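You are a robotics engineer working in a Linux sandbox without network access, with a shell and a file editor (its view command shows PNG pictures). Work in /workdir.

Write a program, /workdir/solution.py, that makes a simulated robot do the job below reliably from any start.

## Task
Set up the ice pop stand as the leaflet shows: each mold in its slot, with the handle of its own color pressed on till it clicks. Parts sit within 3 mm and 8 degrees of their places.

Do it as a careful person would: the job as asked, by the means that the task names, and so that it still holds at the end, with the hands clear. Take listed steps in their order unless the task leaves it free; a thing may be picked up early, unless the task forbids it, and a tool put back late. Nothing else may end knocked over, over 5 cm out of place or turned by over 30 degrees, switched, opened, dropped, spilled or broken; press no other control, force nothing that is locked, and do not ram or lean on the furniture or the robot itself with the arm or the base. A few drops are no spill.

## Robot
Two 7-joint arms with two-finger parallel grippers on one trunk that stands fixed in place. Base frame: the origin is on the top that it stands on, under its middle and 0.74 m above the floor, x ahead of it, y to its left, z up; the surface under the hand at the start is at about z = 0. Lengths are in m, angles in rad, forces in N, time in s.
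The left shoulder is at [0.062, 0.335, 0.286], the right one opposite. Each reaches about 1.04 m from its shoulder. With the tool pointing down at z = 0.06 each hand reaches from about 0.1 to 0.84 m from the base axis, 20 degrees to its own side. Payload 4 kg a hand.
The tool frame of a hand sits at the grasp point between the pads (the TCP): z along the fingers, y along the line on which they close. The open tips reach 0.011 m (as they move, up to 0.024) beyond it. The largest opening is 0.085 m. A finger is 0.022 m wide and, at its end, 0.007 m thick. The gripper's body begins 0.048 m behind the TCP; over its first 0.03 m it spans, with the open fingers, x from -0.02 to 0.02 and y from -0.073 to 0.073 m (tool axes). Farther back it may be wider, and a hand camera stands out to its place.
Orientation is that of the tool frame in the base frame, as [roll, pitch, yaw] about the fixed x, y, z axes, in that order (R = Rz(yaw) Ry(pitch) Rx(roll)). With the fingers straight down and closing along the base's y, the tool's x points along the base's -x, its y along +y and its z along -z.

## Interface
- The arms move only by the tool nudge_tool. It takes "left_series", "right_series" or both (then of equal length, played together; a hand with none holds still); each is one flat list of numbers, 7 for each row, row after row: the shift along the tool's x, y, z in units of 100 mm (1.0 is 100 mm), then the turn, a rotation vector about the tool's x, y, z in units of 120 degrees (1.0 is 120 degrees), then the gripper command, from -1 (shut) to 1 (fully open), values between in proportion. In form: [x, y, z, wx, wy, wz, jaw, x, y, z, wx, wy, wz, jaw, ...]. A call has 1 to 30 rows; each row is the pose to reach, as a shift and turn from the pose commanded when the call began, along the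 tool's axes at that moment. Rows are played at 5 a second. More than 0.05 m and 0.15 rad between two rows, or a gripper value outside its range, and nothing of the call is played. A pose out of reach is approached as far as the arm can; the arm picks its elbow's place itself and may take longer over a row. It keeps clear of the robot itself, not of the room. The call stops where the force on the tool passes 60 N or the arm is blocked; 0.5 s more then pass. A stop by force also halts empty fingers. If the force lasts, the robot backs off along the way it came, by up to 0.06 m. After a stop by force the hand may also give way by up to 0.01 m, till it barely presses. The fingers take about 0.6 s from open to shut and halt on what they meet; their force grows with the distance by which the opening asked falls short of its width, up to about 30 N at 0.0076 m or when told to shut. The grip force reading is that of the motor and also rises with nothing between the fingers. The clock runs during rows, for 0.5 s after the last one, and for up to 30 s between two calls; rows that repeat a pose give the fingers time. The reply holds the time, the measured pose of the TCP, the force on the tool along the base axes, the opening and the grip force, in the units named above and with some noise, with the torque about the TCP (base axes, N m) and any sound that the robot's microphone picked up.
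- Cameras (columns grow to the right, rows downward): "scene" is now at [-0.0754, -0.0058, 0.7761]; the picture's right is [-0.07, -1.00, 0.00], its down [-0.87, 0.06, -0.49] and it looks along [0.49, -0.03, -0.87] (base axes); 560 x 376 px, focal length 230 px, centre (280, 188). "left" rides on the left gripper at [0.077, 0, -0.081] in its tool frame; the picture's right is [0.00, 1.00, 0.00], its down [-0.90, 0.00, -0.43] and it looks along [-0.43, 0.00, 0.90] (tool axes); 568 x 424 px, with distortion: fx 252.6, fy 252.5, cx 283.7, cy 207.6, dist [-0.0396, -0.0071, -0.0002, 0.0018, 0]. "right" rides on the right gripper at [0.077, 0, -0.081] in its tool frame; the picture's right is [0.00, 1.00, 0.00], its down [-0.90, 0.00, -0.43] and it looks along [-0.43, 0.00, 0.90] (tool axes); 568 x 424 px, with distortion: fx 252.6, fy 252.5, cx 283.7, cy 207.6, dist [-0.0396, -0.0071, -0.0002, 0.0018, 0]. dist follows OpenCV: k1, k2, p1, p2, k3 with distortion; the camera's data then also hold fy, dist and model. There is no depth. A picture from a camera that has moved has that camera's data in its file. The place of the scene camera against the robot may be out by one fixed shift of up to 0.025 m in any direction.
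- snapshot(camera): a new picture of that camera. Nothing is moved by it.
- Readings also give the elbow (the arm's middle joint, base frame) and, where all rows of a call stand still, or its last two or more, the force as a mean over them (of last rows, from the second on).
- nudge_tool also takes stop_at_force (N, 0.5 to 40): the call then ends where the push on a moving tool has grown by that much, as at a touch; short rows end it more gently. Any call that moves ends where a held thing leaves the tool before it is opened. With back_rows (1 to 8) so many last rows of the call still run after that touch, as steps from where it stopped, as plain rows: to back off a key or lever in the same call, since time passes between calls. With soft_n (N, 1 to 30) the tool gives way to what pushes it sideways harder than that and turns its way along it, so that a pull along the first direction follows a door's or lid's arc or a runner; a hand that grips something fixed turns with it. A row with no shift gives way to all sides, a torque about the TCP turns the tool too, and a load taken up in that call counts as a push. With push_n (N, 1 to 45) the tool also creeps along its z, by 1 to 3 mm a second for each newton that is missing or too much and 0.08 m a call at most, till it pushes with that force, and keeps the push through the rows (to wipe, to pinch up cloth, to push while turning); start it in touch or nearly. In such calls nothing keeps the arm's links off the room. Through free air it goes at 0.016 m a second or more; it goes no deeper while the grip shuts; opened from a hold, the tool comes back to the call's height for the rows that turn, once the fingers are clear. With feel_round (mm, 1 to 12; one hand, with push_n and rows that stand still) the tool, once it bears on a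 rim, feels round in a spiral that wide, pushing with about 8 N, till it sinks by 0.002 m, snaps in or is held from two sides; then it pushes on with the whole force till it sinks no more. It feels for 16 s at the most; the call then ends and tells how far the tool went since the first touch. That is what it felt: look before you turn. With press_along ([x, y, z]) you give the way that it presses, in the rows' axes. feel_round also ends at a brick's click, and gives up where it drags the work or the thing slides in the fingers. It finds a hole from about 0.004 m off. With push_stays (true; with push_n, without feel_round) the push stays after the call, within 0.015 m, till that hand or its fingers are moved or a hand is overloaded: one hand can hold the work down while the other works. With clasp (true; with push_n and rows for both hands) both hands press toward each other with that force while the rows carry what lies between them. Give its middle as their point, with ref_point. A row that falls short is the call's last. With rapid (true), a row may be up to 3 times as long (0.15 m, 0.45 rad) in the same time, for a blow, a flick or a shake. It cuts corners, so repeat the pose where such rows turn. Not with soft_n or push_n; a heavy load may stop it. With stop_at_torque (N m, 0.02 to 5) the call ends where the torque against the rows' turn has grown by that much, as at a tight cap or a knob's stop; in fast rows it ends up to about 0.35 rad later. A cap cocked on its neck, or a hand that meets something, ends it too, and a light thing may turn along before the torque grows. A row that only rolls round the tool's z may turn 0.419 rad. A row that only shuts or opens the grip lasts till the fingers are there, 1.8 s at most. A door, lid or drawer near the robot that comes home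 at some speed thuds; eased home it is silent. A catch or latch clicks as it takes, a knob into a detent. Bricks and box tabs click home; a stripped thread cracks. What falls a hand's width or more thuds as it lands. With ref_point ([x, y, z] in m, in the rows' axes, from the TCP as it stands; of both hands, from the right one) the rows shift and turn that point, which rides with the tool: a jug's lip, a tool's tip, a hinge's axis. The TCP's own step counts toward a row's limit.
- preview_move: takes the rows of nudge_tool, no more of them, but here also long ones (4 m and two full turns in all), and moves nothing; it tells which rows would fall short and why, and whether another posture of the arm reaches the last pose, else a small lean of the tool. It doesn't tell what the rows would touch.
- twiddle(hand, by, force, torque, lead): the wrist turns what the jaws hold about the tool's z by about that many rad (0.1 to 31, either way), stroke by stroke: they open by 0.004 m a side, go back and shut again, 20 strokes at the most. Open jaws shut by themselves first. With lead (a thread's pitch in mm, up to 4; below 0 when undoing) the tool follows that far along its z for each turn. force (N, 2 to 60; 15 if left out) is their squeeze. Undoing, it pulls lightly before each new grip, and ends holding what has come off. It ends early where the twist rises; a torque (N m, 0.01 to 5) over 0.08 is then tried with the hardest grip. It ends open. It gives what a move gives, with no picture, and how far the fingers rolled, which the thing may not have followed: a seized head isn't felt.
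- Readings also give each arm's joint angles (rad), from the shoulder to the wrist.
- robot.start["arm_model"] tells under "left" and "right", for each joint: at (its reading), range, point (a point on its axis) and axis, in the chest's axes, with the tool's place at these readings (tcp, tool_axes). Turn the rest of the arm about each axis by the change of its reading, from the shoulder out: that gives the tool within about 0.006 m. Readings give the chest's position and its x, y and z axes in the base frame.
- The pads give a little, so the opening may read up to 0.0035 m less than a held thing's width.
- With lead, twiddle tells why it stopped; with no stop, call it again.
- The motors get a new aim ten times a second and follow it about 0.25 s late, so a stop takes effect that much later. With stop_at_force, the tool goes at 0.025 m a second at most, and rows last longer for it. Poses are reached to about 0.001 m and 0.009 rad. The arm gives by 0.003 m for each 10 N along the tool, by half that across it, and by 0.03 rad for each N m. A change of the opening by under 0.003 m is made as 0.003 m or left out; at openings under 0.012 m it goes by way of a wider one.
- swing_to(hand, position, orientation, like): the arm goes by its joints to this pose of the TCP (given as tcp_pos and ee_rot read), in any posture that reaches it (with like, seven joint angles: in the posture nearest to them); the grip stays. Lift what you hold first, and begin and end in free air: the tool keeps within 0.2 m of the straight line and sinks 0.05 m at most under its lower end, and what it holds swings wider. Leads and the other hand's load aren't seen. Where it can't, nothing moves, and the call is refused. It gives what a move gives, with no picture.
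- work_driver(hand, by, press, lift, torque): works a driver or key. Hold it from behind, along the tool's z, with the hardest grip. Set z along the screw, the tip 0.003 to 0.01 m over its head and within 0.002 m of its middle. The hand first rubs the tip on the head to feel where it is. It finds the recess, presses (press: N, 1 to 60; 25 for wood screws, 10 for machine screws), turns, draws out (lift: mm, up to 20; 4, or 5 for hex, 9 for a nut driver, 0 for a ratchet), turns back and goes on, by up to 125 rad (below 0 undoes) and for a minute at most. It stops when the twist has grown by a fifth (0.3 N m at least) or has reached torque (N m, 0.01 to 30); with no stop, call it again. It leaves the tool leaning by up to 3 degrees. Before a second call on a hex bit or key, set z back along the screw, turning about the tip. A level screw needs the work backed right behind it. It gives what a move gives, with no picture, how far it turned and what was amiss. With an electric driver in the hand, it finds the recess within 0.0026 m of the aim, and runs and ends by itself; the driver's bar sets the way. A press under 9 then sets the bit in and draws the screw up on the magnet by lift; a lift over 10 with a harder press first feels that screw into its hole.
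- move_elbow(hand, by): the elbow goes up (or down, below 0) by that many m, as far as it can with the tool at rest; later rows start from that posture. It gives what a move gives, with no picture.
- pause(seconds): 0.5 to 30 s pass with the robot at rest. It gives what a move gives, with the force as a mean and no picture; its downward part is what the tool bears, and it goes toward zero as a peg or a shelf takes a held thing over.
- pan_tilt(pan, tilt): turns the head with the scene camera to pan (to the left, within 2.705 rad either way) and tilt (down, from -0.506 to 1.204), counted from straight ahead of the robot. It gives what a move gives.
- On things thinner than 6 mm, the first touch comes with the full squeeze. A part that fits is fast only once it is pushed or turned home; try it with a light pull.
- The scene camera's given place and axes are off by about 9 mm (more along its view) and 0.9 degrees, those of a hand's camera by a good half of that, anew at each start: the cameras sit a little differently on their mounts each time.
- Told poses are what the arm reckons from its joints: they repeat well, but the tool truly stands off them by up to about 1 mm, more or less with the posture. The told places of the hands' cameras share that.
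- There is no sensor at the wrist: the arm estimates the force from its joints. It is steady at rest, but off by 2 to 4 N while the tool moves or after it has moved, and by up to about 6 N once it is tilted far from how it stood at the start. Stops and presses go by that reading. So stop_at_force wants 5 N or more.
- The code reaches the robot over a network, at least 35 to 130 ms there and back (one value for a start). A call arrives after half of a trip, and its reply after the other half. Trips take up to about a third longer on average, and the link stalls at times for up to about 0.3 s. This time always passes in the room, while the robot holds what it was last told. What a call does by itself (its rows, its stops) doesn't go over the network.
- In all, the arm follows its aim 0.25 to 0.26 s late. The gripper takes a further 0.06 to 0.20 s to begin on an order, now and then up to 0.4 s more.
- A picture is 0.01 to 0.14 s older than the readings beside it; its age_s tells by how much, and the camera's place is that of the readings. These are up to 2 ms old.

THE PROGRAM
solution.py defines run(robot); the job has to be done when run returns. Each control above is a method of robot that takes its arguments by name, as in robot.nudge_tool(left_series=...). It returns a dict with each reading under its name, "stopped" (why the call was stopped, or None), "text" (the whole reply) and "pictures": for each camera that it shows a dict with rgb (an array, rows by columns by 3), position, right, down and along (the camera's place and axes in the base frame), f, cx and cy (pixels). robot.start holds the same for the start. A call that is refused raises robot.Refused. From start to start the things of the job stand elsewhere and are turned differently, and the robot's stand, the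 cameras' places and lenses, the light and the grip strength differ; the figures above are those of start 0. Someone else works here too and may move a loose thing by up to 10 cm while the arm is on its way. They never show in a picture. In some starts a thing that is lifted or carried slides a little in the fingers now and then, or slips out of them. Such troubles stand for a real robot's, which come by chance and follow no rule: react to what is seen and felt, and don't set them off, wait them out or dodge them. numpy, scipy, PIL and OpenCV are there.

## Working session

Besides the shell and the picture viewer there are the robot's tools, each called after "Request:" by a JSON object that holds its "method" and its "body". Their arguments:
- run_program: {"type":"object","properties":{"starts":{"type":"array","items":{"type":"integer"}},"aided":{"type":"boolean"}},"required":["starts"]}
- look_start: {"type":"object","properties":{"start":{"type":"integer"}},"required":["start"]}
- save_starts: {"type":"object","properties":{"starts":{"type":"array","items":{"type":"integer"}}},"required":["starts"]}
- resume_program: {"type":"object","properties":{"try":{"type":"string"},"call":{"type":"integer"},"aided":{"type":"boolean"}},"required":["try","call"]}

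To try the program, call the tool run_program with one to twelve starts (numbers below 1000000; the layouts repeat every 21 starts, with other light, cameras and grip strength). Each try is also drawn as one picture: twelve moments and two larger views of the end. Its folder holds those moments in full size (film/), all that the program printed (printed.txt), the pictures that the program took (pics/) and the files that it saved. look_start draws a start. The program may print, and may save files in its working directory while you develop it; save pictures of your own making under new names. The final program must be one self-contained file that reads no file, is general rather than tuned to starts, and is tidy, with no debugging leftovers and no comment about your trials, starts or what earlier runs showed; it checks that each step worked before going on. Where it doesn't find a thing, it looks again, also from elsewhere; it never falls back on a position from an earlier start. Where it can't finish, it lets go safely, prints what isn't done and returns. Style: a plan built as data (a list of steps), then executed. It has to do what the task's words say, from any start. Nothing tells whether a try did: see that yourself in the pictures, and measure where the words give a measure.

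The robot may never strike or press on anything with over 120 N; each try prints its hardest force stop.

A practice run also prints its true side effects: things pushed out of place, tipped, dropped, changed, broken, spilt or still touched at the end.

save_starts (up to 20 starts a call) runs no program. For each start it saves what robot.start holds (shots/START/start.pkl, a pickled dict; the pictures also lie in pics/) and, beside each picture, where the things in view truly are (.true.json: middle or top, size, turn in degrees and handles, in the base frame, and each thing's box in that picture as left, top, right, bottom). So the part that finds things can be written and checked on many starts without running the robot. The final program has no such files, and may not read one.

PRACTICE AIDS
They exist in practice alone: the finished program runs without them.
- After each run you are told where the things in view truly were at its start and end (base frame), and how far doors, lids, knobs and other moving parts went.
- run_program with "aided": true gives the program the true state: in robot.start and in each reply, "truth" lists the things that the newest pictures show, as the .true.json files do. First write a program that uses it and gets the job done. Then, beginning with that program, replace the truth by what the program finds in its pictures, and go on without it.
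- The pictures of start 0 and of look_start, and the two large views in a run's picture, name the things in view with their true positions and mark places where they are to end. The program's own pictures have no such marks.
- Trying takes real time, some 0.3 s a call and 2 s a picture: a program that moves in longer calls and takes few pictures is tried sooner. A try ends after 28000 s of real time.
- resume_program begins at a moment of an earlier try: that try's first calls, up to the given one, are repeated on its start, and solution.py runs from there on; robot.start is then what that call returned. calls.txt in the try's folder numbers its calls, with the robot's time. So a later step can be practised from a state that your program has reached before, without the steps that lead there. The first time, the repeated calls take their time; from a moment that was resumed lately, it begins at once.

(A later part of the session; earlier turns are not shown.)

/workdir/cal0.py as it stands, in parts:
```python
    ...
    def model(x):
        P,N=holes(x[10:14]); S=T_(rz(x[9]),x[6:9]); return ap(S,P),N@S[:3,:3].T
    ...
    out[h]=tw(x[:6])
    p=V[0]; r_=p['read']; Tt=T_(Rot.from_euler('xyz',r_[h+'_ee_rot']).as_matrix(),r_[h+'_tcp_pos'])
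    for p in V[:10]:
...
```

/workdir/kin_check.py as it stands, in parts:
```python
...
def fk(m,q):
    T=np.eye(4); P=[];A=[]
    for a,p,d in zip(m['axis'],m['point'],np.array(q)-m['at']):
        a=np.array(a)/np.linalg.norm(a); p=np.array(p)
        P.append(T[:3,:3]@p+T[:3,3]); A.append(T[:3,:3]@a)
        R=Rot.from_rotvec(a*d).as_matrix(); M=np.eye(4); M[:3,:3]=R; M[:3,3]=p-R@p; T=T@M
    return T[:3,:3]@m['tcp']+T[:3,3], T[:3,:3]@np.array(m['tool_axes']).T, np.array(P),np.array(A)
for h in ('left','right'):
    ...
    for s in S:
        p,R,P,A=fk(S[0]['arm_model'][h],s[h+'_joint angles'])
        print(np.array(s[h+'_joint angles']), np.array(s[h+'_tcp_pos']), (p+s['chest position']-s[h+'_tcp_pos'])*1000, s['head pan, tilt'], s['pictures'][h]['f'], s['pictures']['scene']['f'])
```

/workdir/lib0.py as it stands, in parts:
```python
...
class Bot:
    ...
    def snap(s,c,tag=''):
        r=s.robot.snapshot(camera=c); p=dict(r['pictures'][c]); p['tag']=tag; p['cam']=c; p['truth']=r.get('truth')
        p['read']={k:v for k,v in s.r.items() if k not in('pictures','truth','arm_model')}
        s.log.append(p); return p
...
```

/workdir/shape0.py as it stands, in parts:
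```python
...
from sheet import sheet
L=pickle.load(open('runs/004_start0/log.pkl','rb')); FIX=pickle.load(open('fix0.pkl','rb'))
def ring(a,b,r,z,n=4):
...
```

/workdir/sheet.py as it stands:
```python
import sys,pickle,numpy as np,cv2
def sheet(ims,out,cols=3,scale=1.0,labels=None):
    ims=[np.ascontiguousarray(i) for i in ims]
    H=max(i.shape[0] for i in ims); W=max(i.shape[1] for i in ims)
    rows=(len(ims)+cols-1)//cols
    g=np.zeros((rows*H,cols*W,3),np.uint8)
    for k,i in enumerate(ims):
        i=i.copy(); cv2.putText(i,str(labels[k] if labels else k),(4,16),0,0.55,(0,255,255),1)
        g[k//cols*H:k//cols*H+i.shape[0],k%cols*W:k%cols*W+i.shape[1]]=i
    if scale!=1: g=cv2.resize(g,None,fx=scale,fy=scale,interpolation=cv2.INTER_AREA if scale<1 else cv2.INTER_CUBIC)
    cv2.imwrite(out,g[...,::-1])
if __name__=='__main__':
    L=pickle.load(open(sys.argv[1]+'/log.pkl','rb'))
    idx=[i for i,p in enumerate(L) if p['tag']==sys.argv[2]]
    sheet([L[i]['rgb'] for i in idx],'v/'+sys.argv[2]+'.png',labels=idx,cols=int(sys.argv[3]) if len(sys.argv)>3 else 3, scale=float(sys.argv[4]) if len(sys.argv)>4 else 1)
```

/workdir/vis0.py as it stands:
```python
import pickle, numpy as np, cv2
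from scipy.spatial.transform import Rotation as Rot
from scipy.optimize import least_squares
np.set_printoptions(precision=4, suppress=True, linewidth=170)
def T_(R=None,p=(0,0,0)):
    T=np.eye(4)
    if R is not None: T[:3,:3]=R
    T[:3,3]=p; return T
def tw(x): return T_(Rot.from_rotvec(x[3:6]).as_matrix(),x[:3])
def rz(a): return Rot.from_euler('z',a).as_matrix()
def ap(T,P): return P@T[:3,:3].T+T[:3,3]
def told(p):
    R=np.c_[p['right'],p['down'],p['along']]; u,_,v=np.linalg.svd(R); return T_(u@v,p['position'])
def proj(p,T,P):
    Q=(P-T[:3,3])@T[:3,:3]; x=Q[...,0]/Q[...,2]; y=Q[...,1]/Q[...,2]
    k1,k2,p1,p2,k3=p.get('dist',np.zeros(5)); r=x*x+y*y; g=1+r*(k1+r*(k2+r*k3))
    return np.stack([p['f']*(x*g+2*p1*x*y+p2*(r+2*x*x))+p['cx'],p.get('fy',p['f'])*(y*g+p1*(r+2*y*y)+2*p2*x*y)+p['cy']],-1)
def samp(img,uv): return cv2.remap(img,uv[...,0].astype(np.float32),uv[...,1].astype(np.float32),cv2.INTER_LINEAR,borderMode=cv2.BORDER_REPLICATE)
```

```bash
cd /workdir; cat > handgeo.py <<'EOF'
from vis0 import *
from sheet import sheet
L=pickle.load(open('runs/006_start0/log.pkl','rb')); FIX=pickle.load(open('fix0.pkl','rb'))
def tool(r,h): return T_(Rot.from_euler('xyz',r[h+'_ee_rot']).as_matrix(),r[h+'_tcp_pos'])
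ims=[]
H=[p for p in L if p['tag']=='hand']
for k,ax in((0,0),(3,0),(4,1),(5,1),(7,1),(9,1)):
    p=H[k]; Tt=tool(p['read'],'right'); T=told(p)@FIX['left']
    a,z=np.meshgrid(np.arange(-120,120,.5),np.arange(-260,40,.5)); P=np.zeros(a.shape+(3,)); P[...,ax]=a/1000; P[...,2]=z/1000
    if ax==1: P[...,0]=0.011*np.sign(ap(np.linalg.inv(Tt),T[:3,3])[0])
    im=samp(p['rgb'],proj(p,T,ap(Tt,P))); im=(255*(im/255.)**.6).astype(np.uint8)
    for v in range(-120,120,20): cv2.line(im,((v+120)*2,0),((v+120)*2,600),(255,0,0) if v==0 else (0,120,255),1); cv2.putText(im,str(v),((v+120)*2,595),0,.35,(0,255,0))
    for v in range(-260,40,20): cv2.line(im,(0,(v+260)*2),(480,(v+260)*2),(255,0,0) if v==0 else (0,120,255),1); cv2.putText(im,str(v),(0,(v+260)*2),0,.35,(0,255,0))
    ims.append(im); print(p['read']['right_finger_gap'], ap(np.linalg.inv(Tt),T[:3,3]))
sheet(ims,'v/a.png',3,1.2)
for p in L:
    if p['tag']=='own':
        M=np.linalg.inv(tool(p['read'],'right'))@told(p); print(M[:3,3]*1000,Rot.from_matrix(M[:3,:3]).as_euler('xyz',degrees=True),p['read']['right_ee_rot'],p['position'])
EOF
python3 handgeo.py
```

```text
0.0852 [ 0.035   0.2419 -0.0799]
0.0 [ 0.035   0.2419 -0.0799]
0.0852 [ 0.2419 -0.0337 -0.0801]
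0.0428 [ 0.2419 -0.0337 -0.0801]
0.0 [ 0.2419 -0.0337 -0.0801]
0.0852 [-0.2423  0.0333 -0.0795]
[ 77.0997  -0.1899 -80.8001] [-25.6475   0.0621  90.0461] [-3.142, 0.0, 3.14] [ 0.2231 -0.1202  0.2806]
[ 77.0997  -0.1899 -80.7001] [-25.6527   0.0609  90.0406] [-3.142, 0.0, 3.14] [ 0.2231 -0.1202  0.2805]
[ 77.0997  -0.1899 -80.7001] [-25.6527   0.058   90.0406] [-3.142, 0.0, 3.14] [ 0.2231 -0.1202  0.2805]
[ 77.0997  -0.1899 -80.7001] [-25.6527   0.058   90.0406] [-3.142, 0.0, 3.14] [ 0.2231 -0.1202  0.2805]
[ 76.9005   0.0445 -80.801 ] [-25.457    0.0706  90.0555] [3.136, 0.0, 1.572] [ 0.2995 -0.0431  0.2807]
[ 76.9005   0.0445 -80.801 ] [-25.4622   0.068   90.0596] [3.136, 0.0, 1.572] [ 0.2995 -0.0431  0.2807]
[ 76.9005   0.0445 -80.801 ] [-25.4622   0.068   90.0596] [3.136, 0.0, 1.572] [ 0.2995 -0.0431  0.2807]
[ 76.9005   0.0439 -80.701 ] [-25.457    0.0651  90.0596] [3.136, 0.0, 1.572] [ 0.2995 -0.0431  0.2806]
[ 76.7584   0.0482 -80.7306] [-25.5243  -0.1722  89.9948] [-3.142, 0.003, -1.568] [ 0.3    -0.1971  0.28  ]
[ 76.7587  -0.0518 -80.7307] [-25.5294  -0.1789  89.9935] [-3.142, 0.003, -1.568] [ 0.3001 -0.1971  0.28  ]
[ 76.7584   0.0482 -80.7306] [-25.5243  -0.175   89.9948] [-3.142, 0.003, -1.568] [ 0.3    -0.1971  0.28  ]
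[ 76.6577   0.1328 -80.9535] [-25.4243   0.1025  90.153 ] [3.142, 0.002, 2.409] [ 0.2429 -0.0695  0.2803]
[ 77.1151  -0.0486 -80.6461] [-25.5989   0.1951  90.0288] [-3.139, -0.002, 2.407] [ 0.2429 -0.0696  0.2804]
[ 76.8866  -0.1234 -80.9   ] [-25.4915   0.1866  90.0271] [-3.139, 0.0, 2.407] [ 0.2429 -0.0697  0.2804]
```

View /workdir/v/a.png

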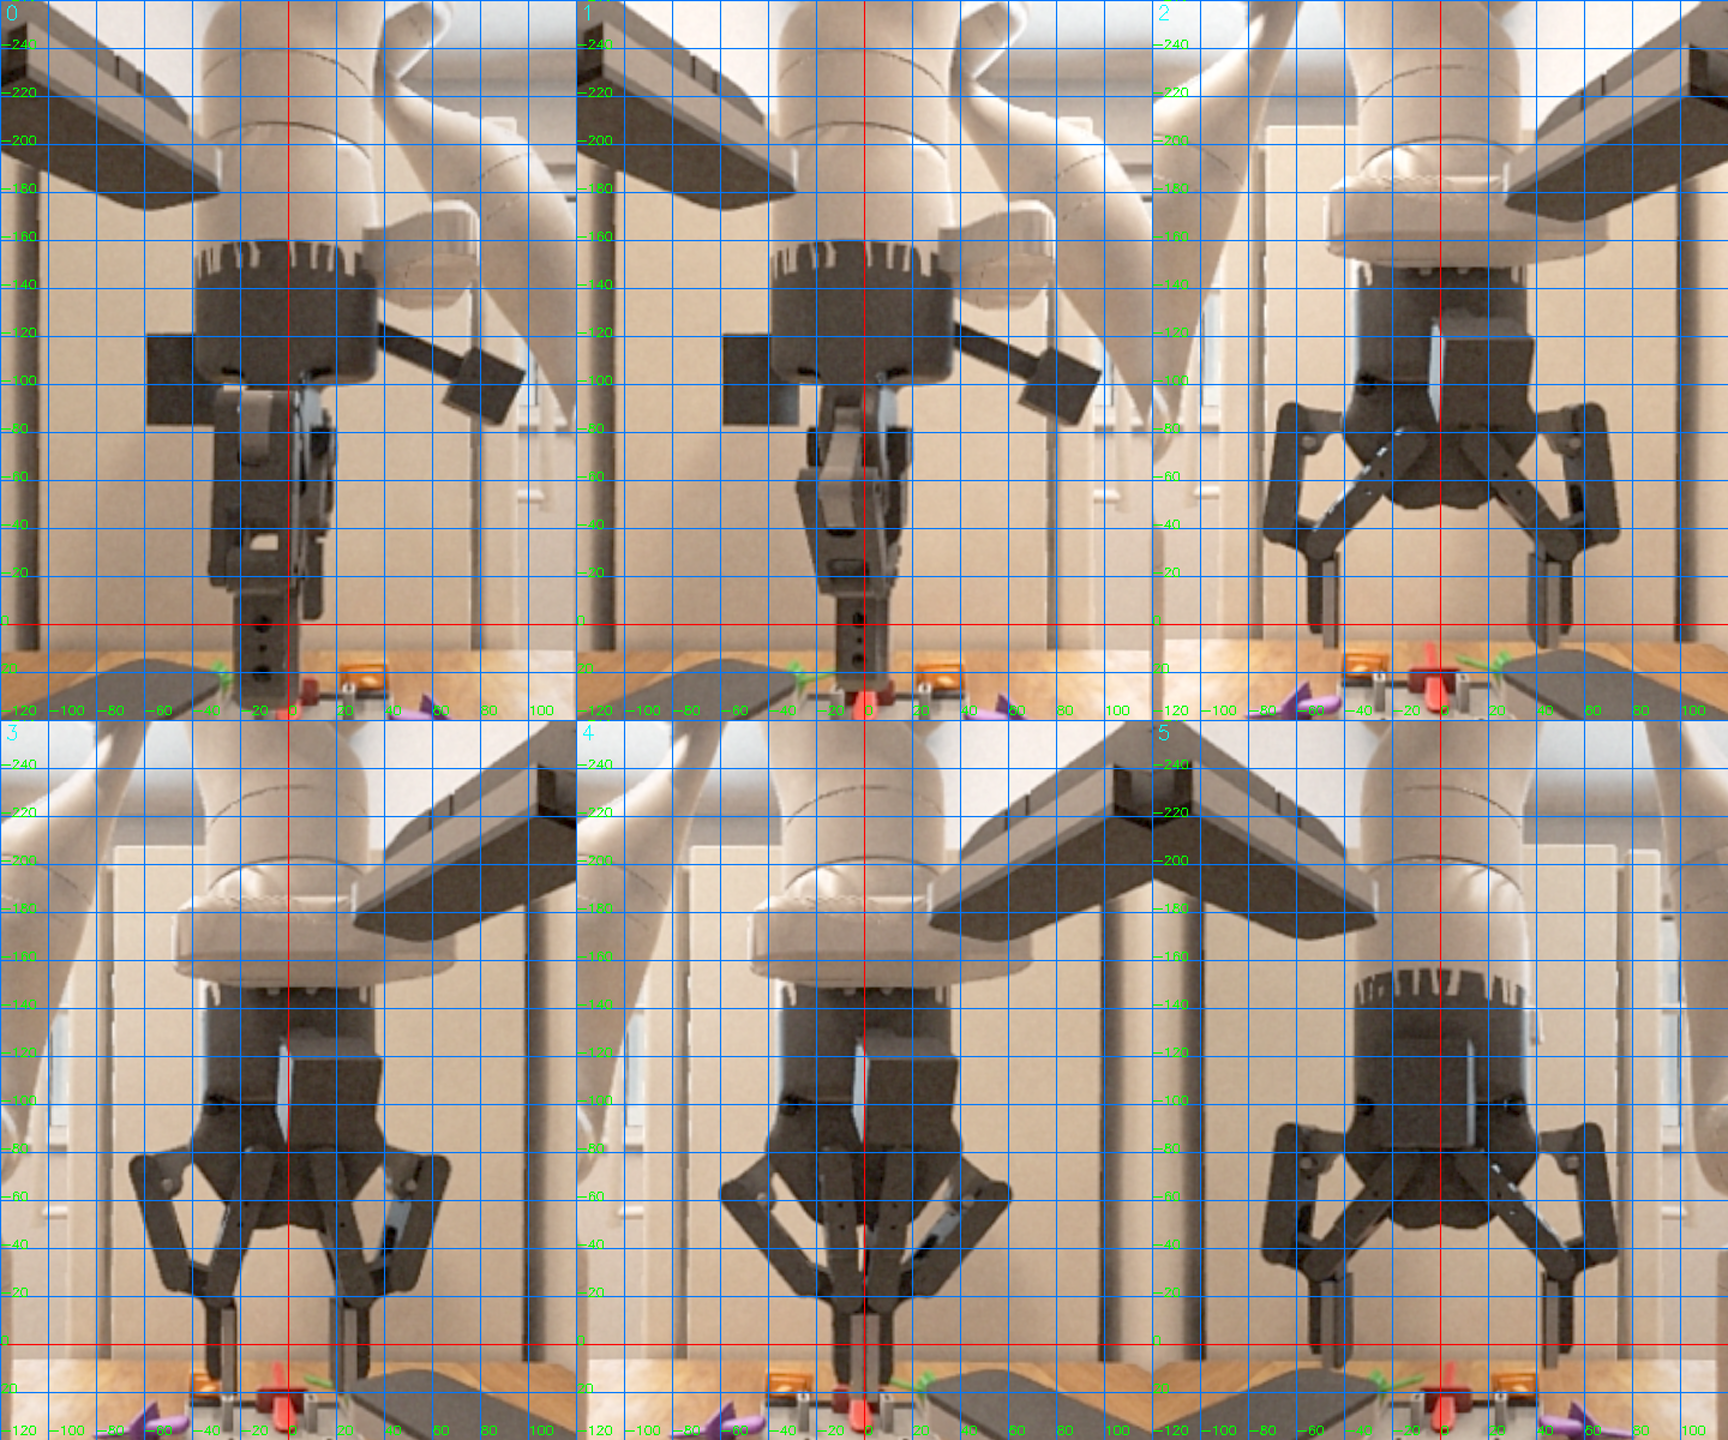

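```bash
cd /workdir; cat > geo2.py <<'EOF'
from vis0 import *
from sheet import sheet
L=pickle.load(open('runs/004_start0/log.pkl','rb')); FIX=pickle.load(open('fix0.pkl','rb')); L6=pickle.load(open('runs/006_start0/log.pkl','rb'))
def cam(p): return told(p)@FIX.get(p['cam'],np.eye(4))
def ray(p,u):
    q=cv2.undistortPoints(np.array([[u]],float),np.array([[p['f'],0,p['cx']],[0,p.get('fy',p['f']),p['cy']],[0,0,1]]),p.get('dist',np.zeros(5)))[0,0]; T=cam(p); return T[:3,3],T[:3,:3]@[q[0],q[1],1]
def hit(p,u,z):
    o,d=ray(p,u); return o+d*(z-o[2])/d[2]
if __name__=='__main__':
    print('table',[hit(L[4],u,0) for u in((130,262),(472,263),(170,80),(418,81))])
    print('pole',hit(L[4],(282,238),0), 'fridge foot',hit(L[0],(305,287),-.74))
    def ortho(p,z,x0,x1,y0,y1,s,g):
        X,Y=np.meshgrid(np.arange(x1,x0,-s),np.arange(y1,y0,-s),indexing='ij'); im=samp(p['rgb'],proj(p,cam(p),np.stack([X,Y,X*0+z],-1)/1000)).copy()
        for v in range(x0,x1,g): k=int((x1-v)/s); cv2.line(im,(0,k),(2000,k),(0,120,255),1); cv2.putText(im,str(v),(0,k),0,.35,(0,255,0))
        for v in range(y0,y1,g): k=int((y1-v)/s); cv2.line(im,(k,0),(k,2000),(0,120,255),1); cv2.putText(im,str(v),(k,im.shape[0]-3),0,.35,(0,255,0))
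        return im
    sheet([ortho(L[35],36,220,440,-500,-180,.4,20),ortho(L[7],12,220,440,60,380,.4,20),ortho(L[4],0,-200,900,-800,800,2,100),L6[0]['rgb']],'v/a.png',2)
    sheet([L[0]['rgb'],L[38]['rgb'],L[18]['rgb'],L[26]['rgb'],L[19]['rgb'],L[37]['rgb']],'v/b.png',3)
EOF
python3 geo2.py
```

```text
table [array([-0.0461,  0.4758,  0.    ]), array([-0.0495, -0.6084,  0.    ]), array([0.711 , 0.4795, 0.    ]), array([ 0.7048, -0.6012,  0.    ])]
pole [ 0.0291 -0.0067  0.    ] fridge foot [ 0.0685 -1.1011 -0.74  ]
```

View /workdir/v/a.png

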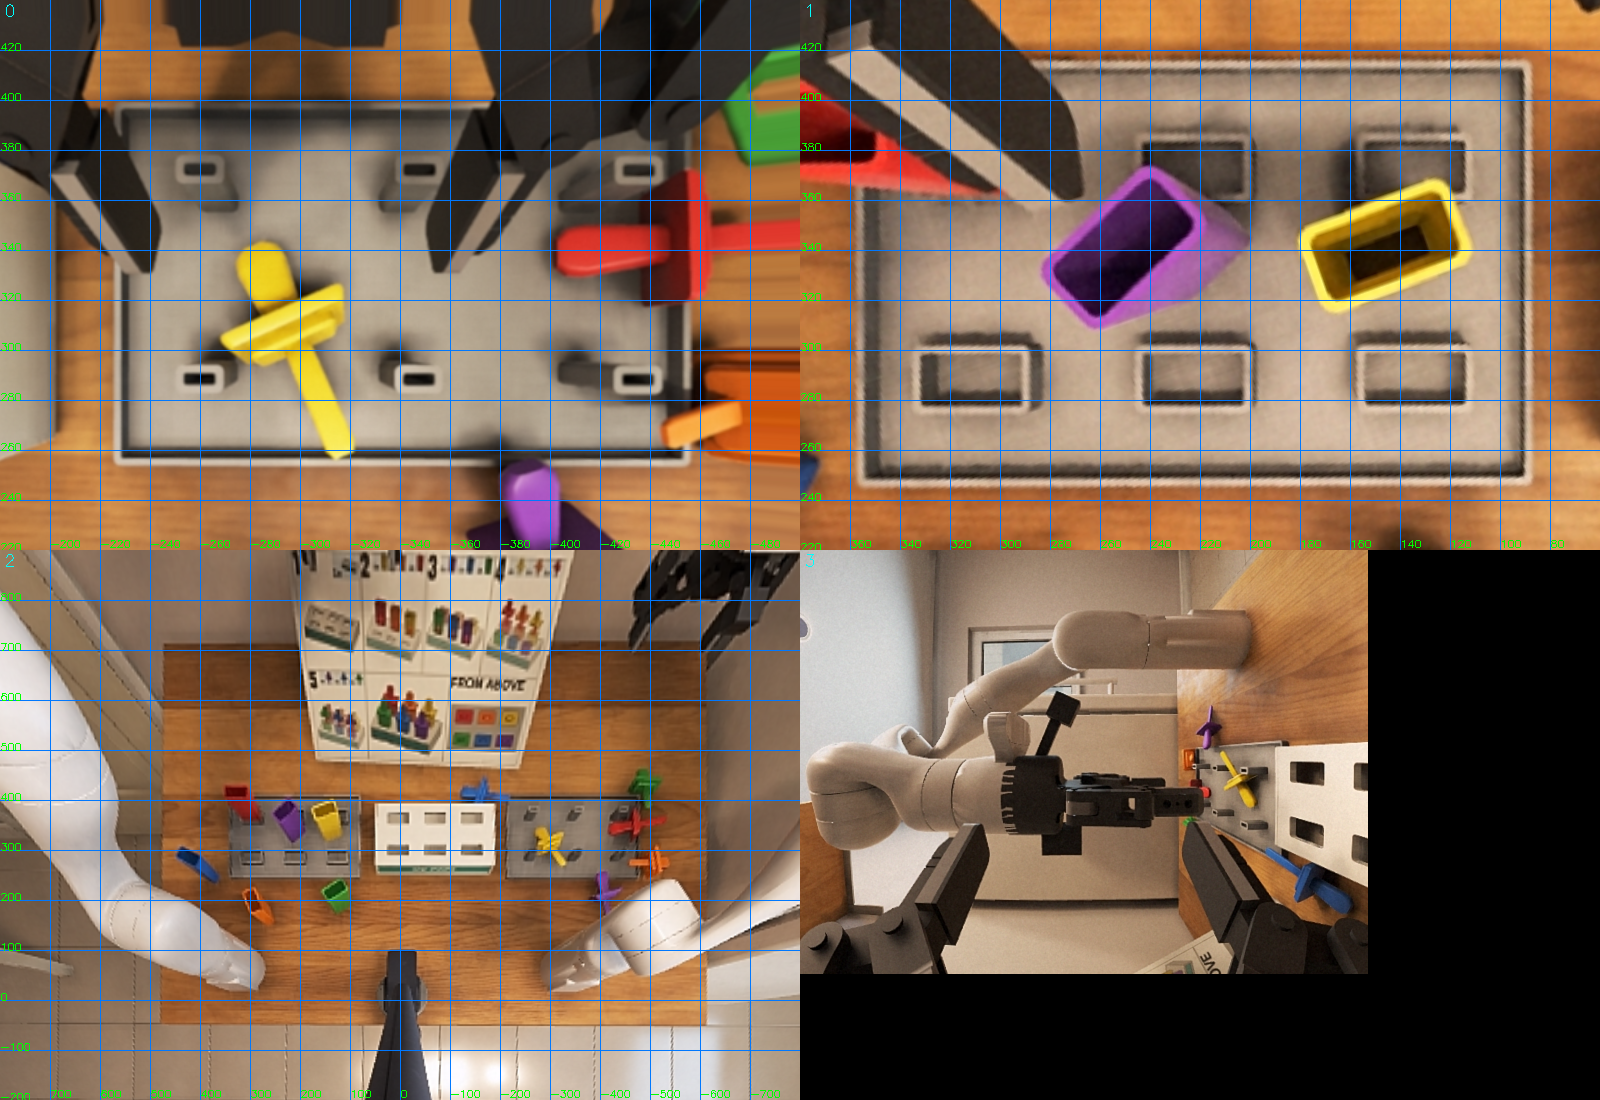

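View /workdir/v/b.png

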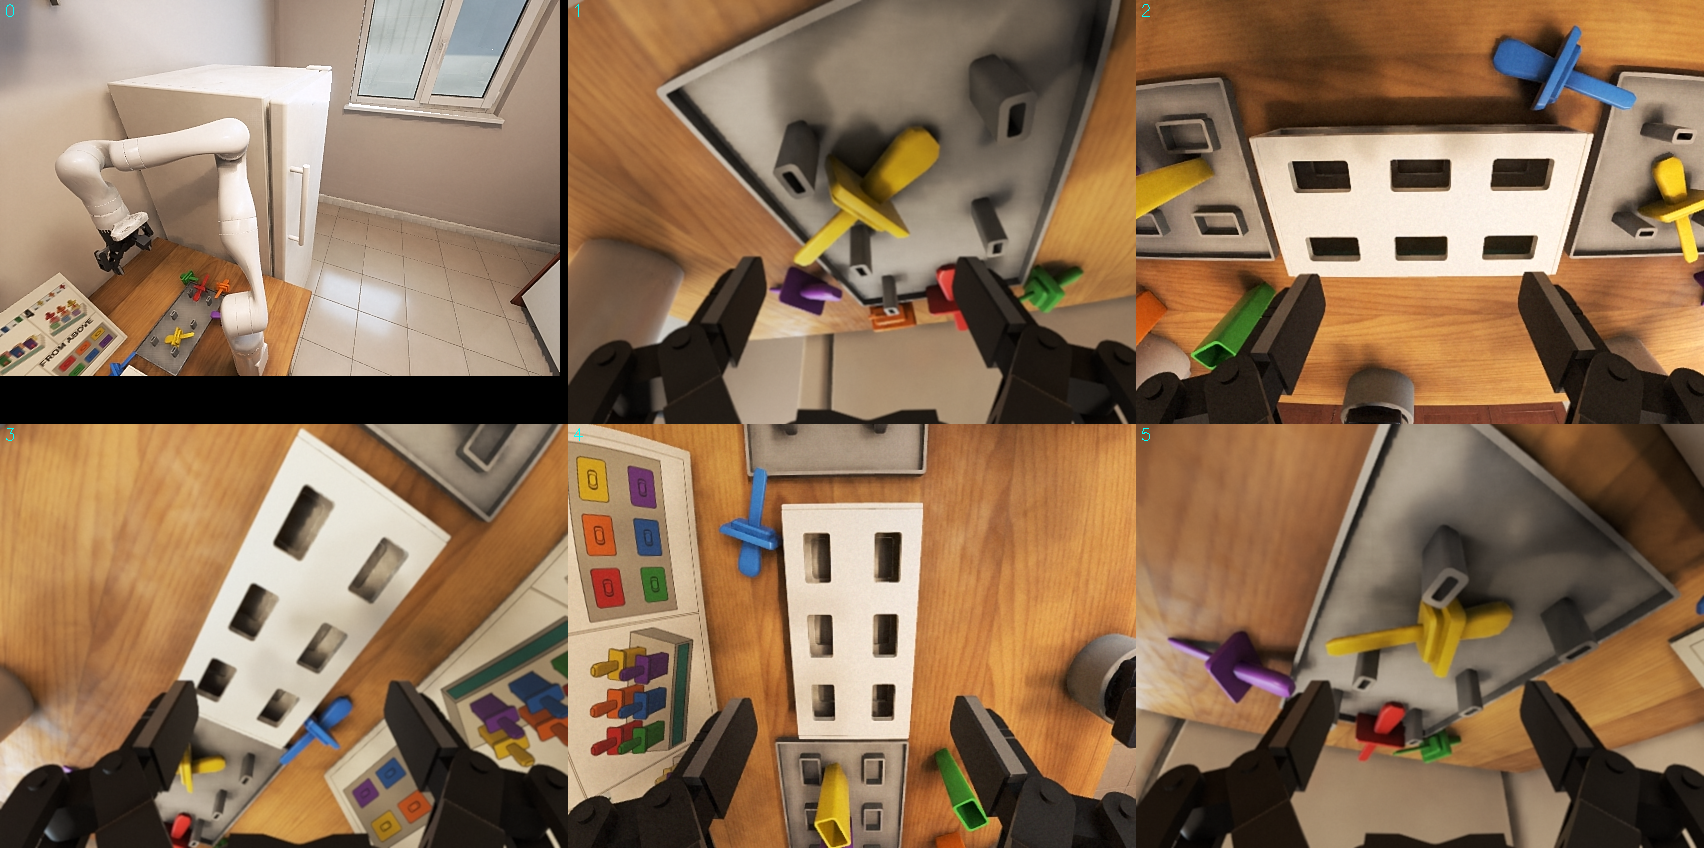

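```bash
cd /workdir; python3 -c "
from geo2 import *
import numpy as np
def line(p,u):
    o,d=ray(p,u); return o[:2],d[:2]
def meet(ls):
    A=[];b=[]
    for o,d in ls: n=np.array([-d[1],d[0]])/np.linalg.norm(d); A.append(n); b.append(n@o)
    x=np.linalg.lstsq(np.array(A),np.array(b),rcond=None)[0]; return x,np.array(A)@x-b
print('gap',meet([line(L[0],(268,130)),line(L[38],(260,370)),line(L[37],(93,345)),line(L6[0],(330,161))]))
print('rear',meet([line(L[0],(112,90)),line(L[37],(372,355)),line(L6[0],(330,350))]))
for u in((268,100),(109,85)):
  o,d=ray(L[0],u); print(o+d*(-0.7-o[1])/d[1])
print([hit(L[18],u,0) for u in((244,367),)],[hit(L[19],u,0) for u in((499,243),)])
"

```

```text
gap (array([ 0.1485, -0.6536]), array([ 0.0191,  0.0213, -0.06  ,  0.0235]))
rear (array([ 0.7345, -0.6813]), array([ 0.0105, -0.0154,  0.0052]))
[ 0.1458 -0.7     0.67  ]
[ 0.7487 -0.7     0.6681]
[array([ 0.0521, -0.0037,  0.    ])] [array([ 0.0524, -0.007 ,  0.    ])]
```

```bash
cd /workdir; mkdir -p src; cat > src/a_math.py <<'EOF'
# ---------------------------------------------------------------- geometry

MM = 0.001
X, Y, Z = np.eye(3)


class Trouble(Exception):
    """A step did not work out; it may be tried again after another look."""


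def unit(v):
    return v / np.maximum(np.linalg.norm(v, axis=-1, keepdims=True), 1e-12)


def frame(R=np.eye(3), p=(0, 0, 0)):
    """Homogeneous transforms from rotations and positions (both may be batches)."""
    R, p = np.asarray(R, float), np.asarray(p, float)
    T = np.zeros(np.broadcast_shapes(R.shape[:-2], p.shape[:-1]) + (4, 4))
    T[..., :3, :3], T[..., :3, 3], T[..., 3, 3] = R, p, 1
    return T


def shift(p):
    return frame(p=p)


def turn(w):
    """Rotation matrices from rotation vectors."""
    w = np.asarray(w, float)
    return Rotation.from_rotvec(w.reshape(-1, 3)).as_matrix().reshape(w.shape + (3,))


def spin(axis, degrees):
    return frame(turn(np.multiply.outer(np.radians(degrees), axis)))


def rotvec(R):
    R = R[..., :3, :3]
    return Rotation.from_matrix(R.reshape(-1, 3, 3)).as_rotvec().reshape(R.shape[:-1])


def nudged(T, step):
    """T shifted by step[:3] and turned about its own origin by step[3:], in the outer frame."""
    return frame(turn(step[..., 3:]) @ T[..., :3, :3], T[..., :3, 3] + step[..., :3])


def difference(A, B):
    """The step that takes A to B."""
    w = rotvec(B[..., :3, :3] @ np.swapaxes(A[..., :3, :3], -1, -2))
    return np.concatenate([B[..., :3, 3] - A[..., :3, 3], w], -1)


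def apart(A, B):
    """Distance (m) and angle (degrees) between two poses."""
    d = difference(A, B)
    return np.linalg.norm(d[..., :3], axis=-1), np.degrees(np.linalg.norm(d[..., 3:], axis=-1))


def inv(T):
    R = np.swapaxes(T[..., :3, :3], -1, -2)
    return frame(R, -(R @ T[..., :3, 3:])[..., 0])


def carry(T, P):
    """Points P (n, 3) through the transforms T."""
    return P @ np.swapaxes(T[..., :3, :3], -1, -2) + T[..., None, :3, 3]


def grid(*axes):
    return np.stack(np.meshgrid(*axes, indexing="ij"), -1).reshape(-1, len(axes))


def wrap(angle):
    return (angle + np.pi) % (2 * np.pi) - np.pi


FLIP = spin(Z, 180)
DOWN = spin(Y, 180)
EOF
cat > src/c_kin.py <<'EOF'
# ---------------------------------------------------------------- kinematics

class Chain:
    """Forward and inverse kinematics of one arm, from the robot's own arm model."""

    ROLLS = np.array([0, -0.45, 0.45, -0.9, 0.9, -1.35, 1.35])

    def __init__(self, model, chest):
        self.low, self.high = np.array(model["range"]).T
        self.axis = unit(np.array(model["axis"]) @ chest[:3, :3].T)
        self.point = carry(chest, np.array(model["point"]))
        self.tool = chest @ frame(Rotation.from_matrix(np.array(model["tool_axes"]).T).as_matrix(), model["tcp"])
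        self.point, self.axis, self.tool = self.forward(-np.array(model["at"]))
        self.shoulder = np.r_[self.point[0, :2], self.point[1, 2]]
        self.upper, self.lower, self.reach = np.diff(np.r_[self.point[1::2, 2], self.tool[2, 3]])

    def forward(self, q):
        """Joint points, joint axes and tool pose for joint angles q (..., 7)."""
        R, p = np.eye(3), np.zeros(3)
        points, axes = np.empty(q.shape + (3,)), np.empty(q.shape + (3,))
        for j, (axis, point) in enumerate(zip(self.axis, self.point)):
            points[..., j, :], axes[..., j, :] = R @ point + p, R @ axis
            K, a = np.cross(np.eye(3), axis), q[..., j, None, None]
            R = R @ (np.eye(3) + np.sin(a) * K + (1 - np.cos(a)) * (K @ K))
            p = points[..., j, :] - R @ point
        return points, axes, frame(R, p) @ self.tool

    def follow(self, q, T, rounds=3):
        """The least joint motion from q that brings the tool to T, and whether it gets there."""
        for k in range(rounds + 1):
            points, axes, tool = self.forward(q)
            error = difference(tool, T)
            if k == rounds:
                return q, (np.abs(error) < [MM, MM, MM, 0.005, 0.005, 0.005]).all(-1) & (self.slack(q) > 0.05)
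            J = np.concatenate([np.cross(axes, tool[..., None, :3, 3] - points), axes], -1)
            step = J @ np.linalg.solve(np.swapaxes(J, -1, -2) @ J + 1e-4 * np.eye(6), error[..., None])
            q = q + np.clip(step[..., 0], -0.3, 0.3)

    def slack(self, q):
        return np.minimum(q - self.low, self.high - q).min(-1)

    def postures(self, T):
        """Elbow-up solutions for the poses T (n, 4, 4): index of the pose and joint angles of each."""
        index, roll, side = grid(np.arange(len(T)), self.ROLLS, [1, -1]).T
        index = index.astype(int)
        w = T[index, :3, 3] - self.reach * T[index, :3, 2] - self.shoulder
        bend = ((w ** 2).sum(1) - self.upper ** 2 - self.lower ** 2) / (2 * self.upper * self.lower)
        elbow = np.arccos(np.clip(bend, -1, 1))
        vx, vy = self.lower * np.sin(elbow) * [np.cos(roll), np.sin(roll)]
        vz = self.upper + self.lower * np.cos(elbow)
        rise = w[:, 2] / np.hypot(vx, vz)
        lean = np.arccos(np.clip(rise, -1, 1)) - np.arctan2(vx, vz)
        swivel = np.arctan2(w[:, 1], w[:, 0]) - np.arctan2(vy, vx * np.cos(lean) + vz * np.sin(lean))
        arm = turn(np.outer(swivel, Z)) @ turn(np.outer(lean, Y)) @ turn(np.outer(roll, Z)) @ turn(np.outer(elbow, Y))
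        M = np.swapaxes(arm, 1, 2) @ T[index, :3, :3] @ self.tool[:3, :3].T
        wrist = (np.arctan2(side * M[:, 1, 2], side * M[:, 0, 2]), side * np.arccos(np.clip(M[:, 2, 2], -1, 1)),
                 np.arctan2(side * M[:, 2, 1], -side * M[:, 2, 0]))
        q = wrap(np.stack([swivel, lean, roll, elbow, *wrist], 1)) * np.sign(self.axis.sum(1))
        keep = (np.abs(bend) < 0.97) & (np.abs(rise) < 1) & (self.slack(q) > 0.03)
        if not keep.any():
            return index[keep], q[keep]
        q, good = self.follow(q[keep], T[index[keep]])
        return index[keep][good], q[good]
EOF
cat > src/_head.py <<'EOF'
"""Sets up the ice pop stand as its leaflet shows."""

import cv2
import numpy as np
from scipy import ndimage
from scipy.optimize import least_squares
from scipy.spatial.transform import Rotation
EOF
cat > build.sh <<'EOF'
#!/bin/sh
cd /workdir
python3 - <<'PY'
import glob
parts=[open(f).read().strip('\n') for f in sorted(glob.glob('src/*.py'))]
open('core.py','w').write('\n\n\n'.join(parts)+'\n')
PY
EOF
chmod +x build.sh; ./build.sh; cat > t1.py <<'EOF'
from core import *
import pickle,time
np.set_printoptions(precision=2,suppress=True,linewidth=170)
s=pickle.load(open('shots/0/start.pkl','rb')); L=pickle.load(open('runs/004_start0/log.pkl','rb'))
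def tool(r,h): return frame(Rotation.from_euler('xyz',r[h+'_ee_rot']).as_matrix(),r[h+'_tcp_pos'])
for h in('left','right'):
    c=Chain(s['arm_model'][h],shift(s['chest position']))
    t=time.time(); i,q=c.postures(tool(s,h)[None].repeat(500,0)); print(time.time()-t,len(i)); print(q[i==0], s[h+'_joint angles'])
    R=[p['read'] for p in L if p['cam']==h]
    for a,b in zip(R,R[1:]):
        q=np.array(a[h+'_joint angles']); A=tool(a,h); d=difference(A,tool(b,h))
        for k in range(1,31): q,_=c.follow(q,nudged(A,d*k/30),2)
        print(np.array(b[h+'_joint angles']),q-b[h+'_joint angles'], (c.forward(q)[0][3]-b[h+'_elbow'])*1000)
EOF
python3 t1.py
```

```text
0.07193779945373535 6000
[[ 0.6   0.4   0.    1.16 -0.    1.57  2.54]
 [ 0.34  0.44 -0.45  1.15  0.19  1.59  2.4 ]
 [ 0.34  0.44 -0.45  1.15 -2.96 -1.59 -0.75]
 [ 0.87  0.42  0.45  1.17 -0.18  1.59  2.69]
 [ 0.87  0.42  0.45  1.17  2.96 -1.59 -0.45]
 [ 0.13  0.54 -0.89  1.14  0.41  1.64  2.23]
 [ 0.13  0.54 -0.89  1.14 -2.73 -1.64 -0.92]
 [ 1.11  0.49  0.91  1.18 -0.38  1.64  2.86]
 [ 1.11  0.49  0.91  1.18  2.76 -1.64 -0.29]
 [ 0.01  0.7  -1.33  1.14  0.69  1.75  2.02]
 [ 0.01  0.7  -1.33  1.14 -2.45 -1.75 -1.12]
 [ 1.26  0.64  1.37  1.19  2.5  -1.76 -0.08]] [0.414, 0.426, -0.314, 1.154, 0.127, 1.58, 2.442]
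[ 0.32  0.28 -0.34  2.1   0.13  0.78  2.4 ] [ 0. -0.  0.  0. -0. -0.  0.] [-0.76 -0.12  0.44]
[ 0.1   0.53 -0.27  1.73 -0.15  1.23  2.51] [-0.01  0.   -0.02 -0.    0.01 -0.   -0.01] [ 1.19  3.17 -0.76]
[ 0.67  0.27  0.07  2.09 -0.02  0.78  1.51] [-0.11  0.   -0.14 -0.    0.05  0.   -0.06] [ 7.49 10.63 -0.51]
[1.16 0.41 0.25 2.03 0.28 0.88 0.96] [-0.08 -0.   -0.1  -0.    0.05  0.01 -0.05] [10.65  7.86  0.81]
[ 1.04  0.57  0.41  1.76 -0.04  1.15  0.58] [-0.  0. -0.  0.  0. -0. -0.] [-0.08  0.15  0.02]
[ 0.75  0.17  0.34  2.22 -0.3   0.66  1.03] [ 0.02  0.    0.02 -0.   -0.    0.    0.  ] [-0.19 -1.12  0.6 ]
[1.38 0.31 0.17 2.38 0.87 0.64 0.82] [ 0.04  0.    0.05  0.   -0.02 -0.01  0.02] [-5.37 -1.84 -0.61]
[ 0.8   0.48 -0.37  1.65  0.2   1.04  1.91] [ 0.12 -0.02  0.18  0.   -0.1  -0.01  0.09] [-21.04 -10.66   3.55]
[ 0.76  0.64 -0.34  1.69  0.26  0.86  1.93] [ 0.01 -0.    0.01 -0.   -0.01  0.    0.01] [-1.71 -1.08 -0.07]
[ 0.52  0.9  -0.46  1.3   0.03  1.29  2.25] [-0.01  0.   -0.02 -0.    0.01  0.   -0.01] [ 2.04  1.93 -0.67]
[ 0.97  0.56 -0.06  1.66  0.04  0.94  1.05] [-0. -0. -0. -0.  0. -0. -0.] [ 0.09  0.24 -0.17]
[ 1.14  0.58  0.22  1.72 -0.16  0.86  0.21] [-0. -0. -0. -0.  0. -0. -0.] [ 0.43 -0.    0.  ]
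[ 1.3   0.58  0.5   1.67 -0.32  0.97 -0.7 ] [ 0.02  0.    0.02 -0.   -0.02  0.01  0.01] [-2.6  -2.86 -0.73]
[ 0.97  0.4   0.05  1.75 -0.16  0.85  0.74] [ 0.01  0.    0.01 -0.   -0.    0.    0.  ] [-0.41 -0.91 -0.25]
[ 1.38  0.5  -0.01  1.95  0.68  0.73  1.24] [-0.02  0.   -0.02  0.    0.01  0.01 -0.01] [3.68 0.87 0.01]
[ 1.04  0.83 -0.19  1.22  0.27  1.44  1.87] [ 0.   -0.    0.01 -0.   -0.   -0.    0.  ] [-0.81 -0.69  0.17]
[ 0.22  0.51 -0.79  2.06  0.34  0.44  1.96] [ 0.19 -0.08  0.27  0.01 -0.37 -0.02  0.35] [-36.24 -26.89  13.75]
0.05101823806762695 4000
[[ 0.72  0.17  0.9   1.73 -0.14  1.3  -2.92]
 [ 0.72  0.17  0.9   1.73  3.   -1.3   0.22]
 [-0.77  0.24 -0.89  1.69  0.19  1.31  2.98]
 [-0.77  0.23 -0.89  1.69 -2.95 -1.31 -0.17]
 [ 1.02  0.31  1.39  1.74 -0.31  1.36 -2.71]
 [ 1.02  0.31  1.39  1.74  2.83 -1.36  0.43]
 [-0.99  0.39 -1.31  1.68  0.39  1.37  2.76]
 [-0.99  0.39 -1.31  1.68 -2.76 -1.37 -0.38]] [-1.014, 0.661, -1.665, 1.684, 0.658, 1.539, 2.438]
[ 0.09  0.71 -1.06  2.    0.8   0.92  1.56] [-0.    0.   -0.01  0.    0.    0.   -0.01] [ 1.19  0.   -0.57]
[-0.03  1.02 -1.13  1.61  0.55  1.31  1.95] [-0.  0. -0.  0.  0. -0. -0.] [ 0.49 -0.16 -1.02]
[ 0.24  0.5  -0.81  1.97  0.47  0.87  0.78] [-0.    0.   -0.01  0.    0.    0.   -0.  ] [ 1.88 -0.52 -0.59]
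[ 0.43  0.46 -0.49  2.04  0.31  0.72 -0.07] [-0.01  0.   -0.01 -0.    0.01  0.   -0.  ] [ 1.02 -0.33 -0.14]
[ 0.62  0.38 -0.21  1.97  0.11  0.8  -0.9 ] [-0.    0.   -0.01 -0.    0.    0.   -0.  ] [ 1.24 -0.44  0.02]
[ 0.1   0.3  -0.74  2.01  0.11  0.78  0.69] [ 0.03 -0.01  0.03  0.   -0.02 -0.    0.02] [-2.99  3.08  1.24]
[ 0.72  0.4  -0.74  2.31  1.1   0.81  0.83] [-0.01  0.   -0.01  0.    0.    0.   -0.  ] [ 0.89 -0.38 -0.47]
[-0.46  0.62 -1.31  2.29  0.71  0.52  1.83] [ 0.02 -0.04  0.05  0.   -0.08 -0.03  0.08] [-9.44  9.22  8.29]
[ 0.5   0.78 -0.89  1.66  0.68  1.39  1.53] [-0.    0.   -0.01 -0.    0.    0.   -0.  ] [ 1.04 -0.68 -0.37]
[-1.16  0.45 -1.66  2.37  0.58  0.91  2.25] [-0.02 -0.07  0.05 -0.   -0.08 -0.05  0.11] [-13.96  25.03  12.33]
[-0.64  0.61 -1.06  2.4   0.97  0.65  1.96] [-0.    0.   -0.01 -0.    0.01  0.   -0.01] [ 0.2  -1.04 -0.68]
[-0.57  0.94 -1.04  1.95  0.65  1.2   2.32] [-0.  0. -0.  0.  0.  0. -0.] [ 0.4  -0.62 -0.64]
[-0.47  0.45 -0.71  2.43  0.69  0.46  1.27] [ 0.  0. -0. -0.  0.  0. -0.] [ 0.74 -0.1   0.09]
[ 0.32  0.52 -0.5   2.53  1.24  0.71  0.13] [ 0.11 -0.03  0.15  0.   -0.03 -0.07  0.04] [-16.6   17.07   5.22]
[ 0.17  0.6  -0.44  2.22  0.67  0.87  0.06] [-0.01  0.   -0.01 -0.    0.    0.   -0.01] [ 0.71 -1.78 -0.08]
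[ 0.02  0.63 -0.35  2.08  0.35  0.93 -0.1 ] [-0.01  0.   -0.01 -0.    0.    0.   -0.01] [ 1.05 -1.48 -0.39]
[-0.31  0.32 -0.45  2.53  0.41  0.28  0.01] [ 0.03 -0.01  0.04  0.   -0.04 -0.    0.04] [-0.32  4.13  0.53]
[-0.9   0.69 -1.11  2.33  0.73  0.69  1.34] [ 0.   -0.01  0.01  0.   -0.01 -0.01  0.01] [-0.08  2.06  1.21]
[-0.82  0.61 -1.16  2.53  1.24  0.55  1.28] [ 0.05 -0.06  0.1   0.   -0.05 -0.08  0.07] [-6.45 23.29 13.25]
[-1.02  0.7  -1.8   2.    0.69  1.39  2.15] [-0.02 -0.04  0.03  0.   -0.03 -0.03  0.05] [-11.52   9.64  10.13]
[-1.02  0.7  -1.8   2.    0.69  1.39  2.15] [-0.  0.  0.  0.  0. -0. -0.] [-0.57  0.17 -0.39]
[-1.02  0.7  -1.8   2.    0.69  1.39  2.15] [-0.  0.  0.  0.  0. -0. -0.] [-0.57  0.17 -0.39]
[-1.02  0.7  -1.8   2.    0.69  1.39  2.15] [-0.  0. -0.  0.  0. -0. -0.] [-0.64  0.15 -0.37]
[-1.02  0.7  -1.8   2.    0.69  1.39  2.15] [-0.  0.  0.  0.  0. -0. -0.] [-0.6   0.15 -0.39]
[-1.02  0.7  -1.8   2.    0.69  1.39  2.15] [-0.  0.  0.  0.  0. -0. -0.] [-0.6   0.15 -0.39]
```

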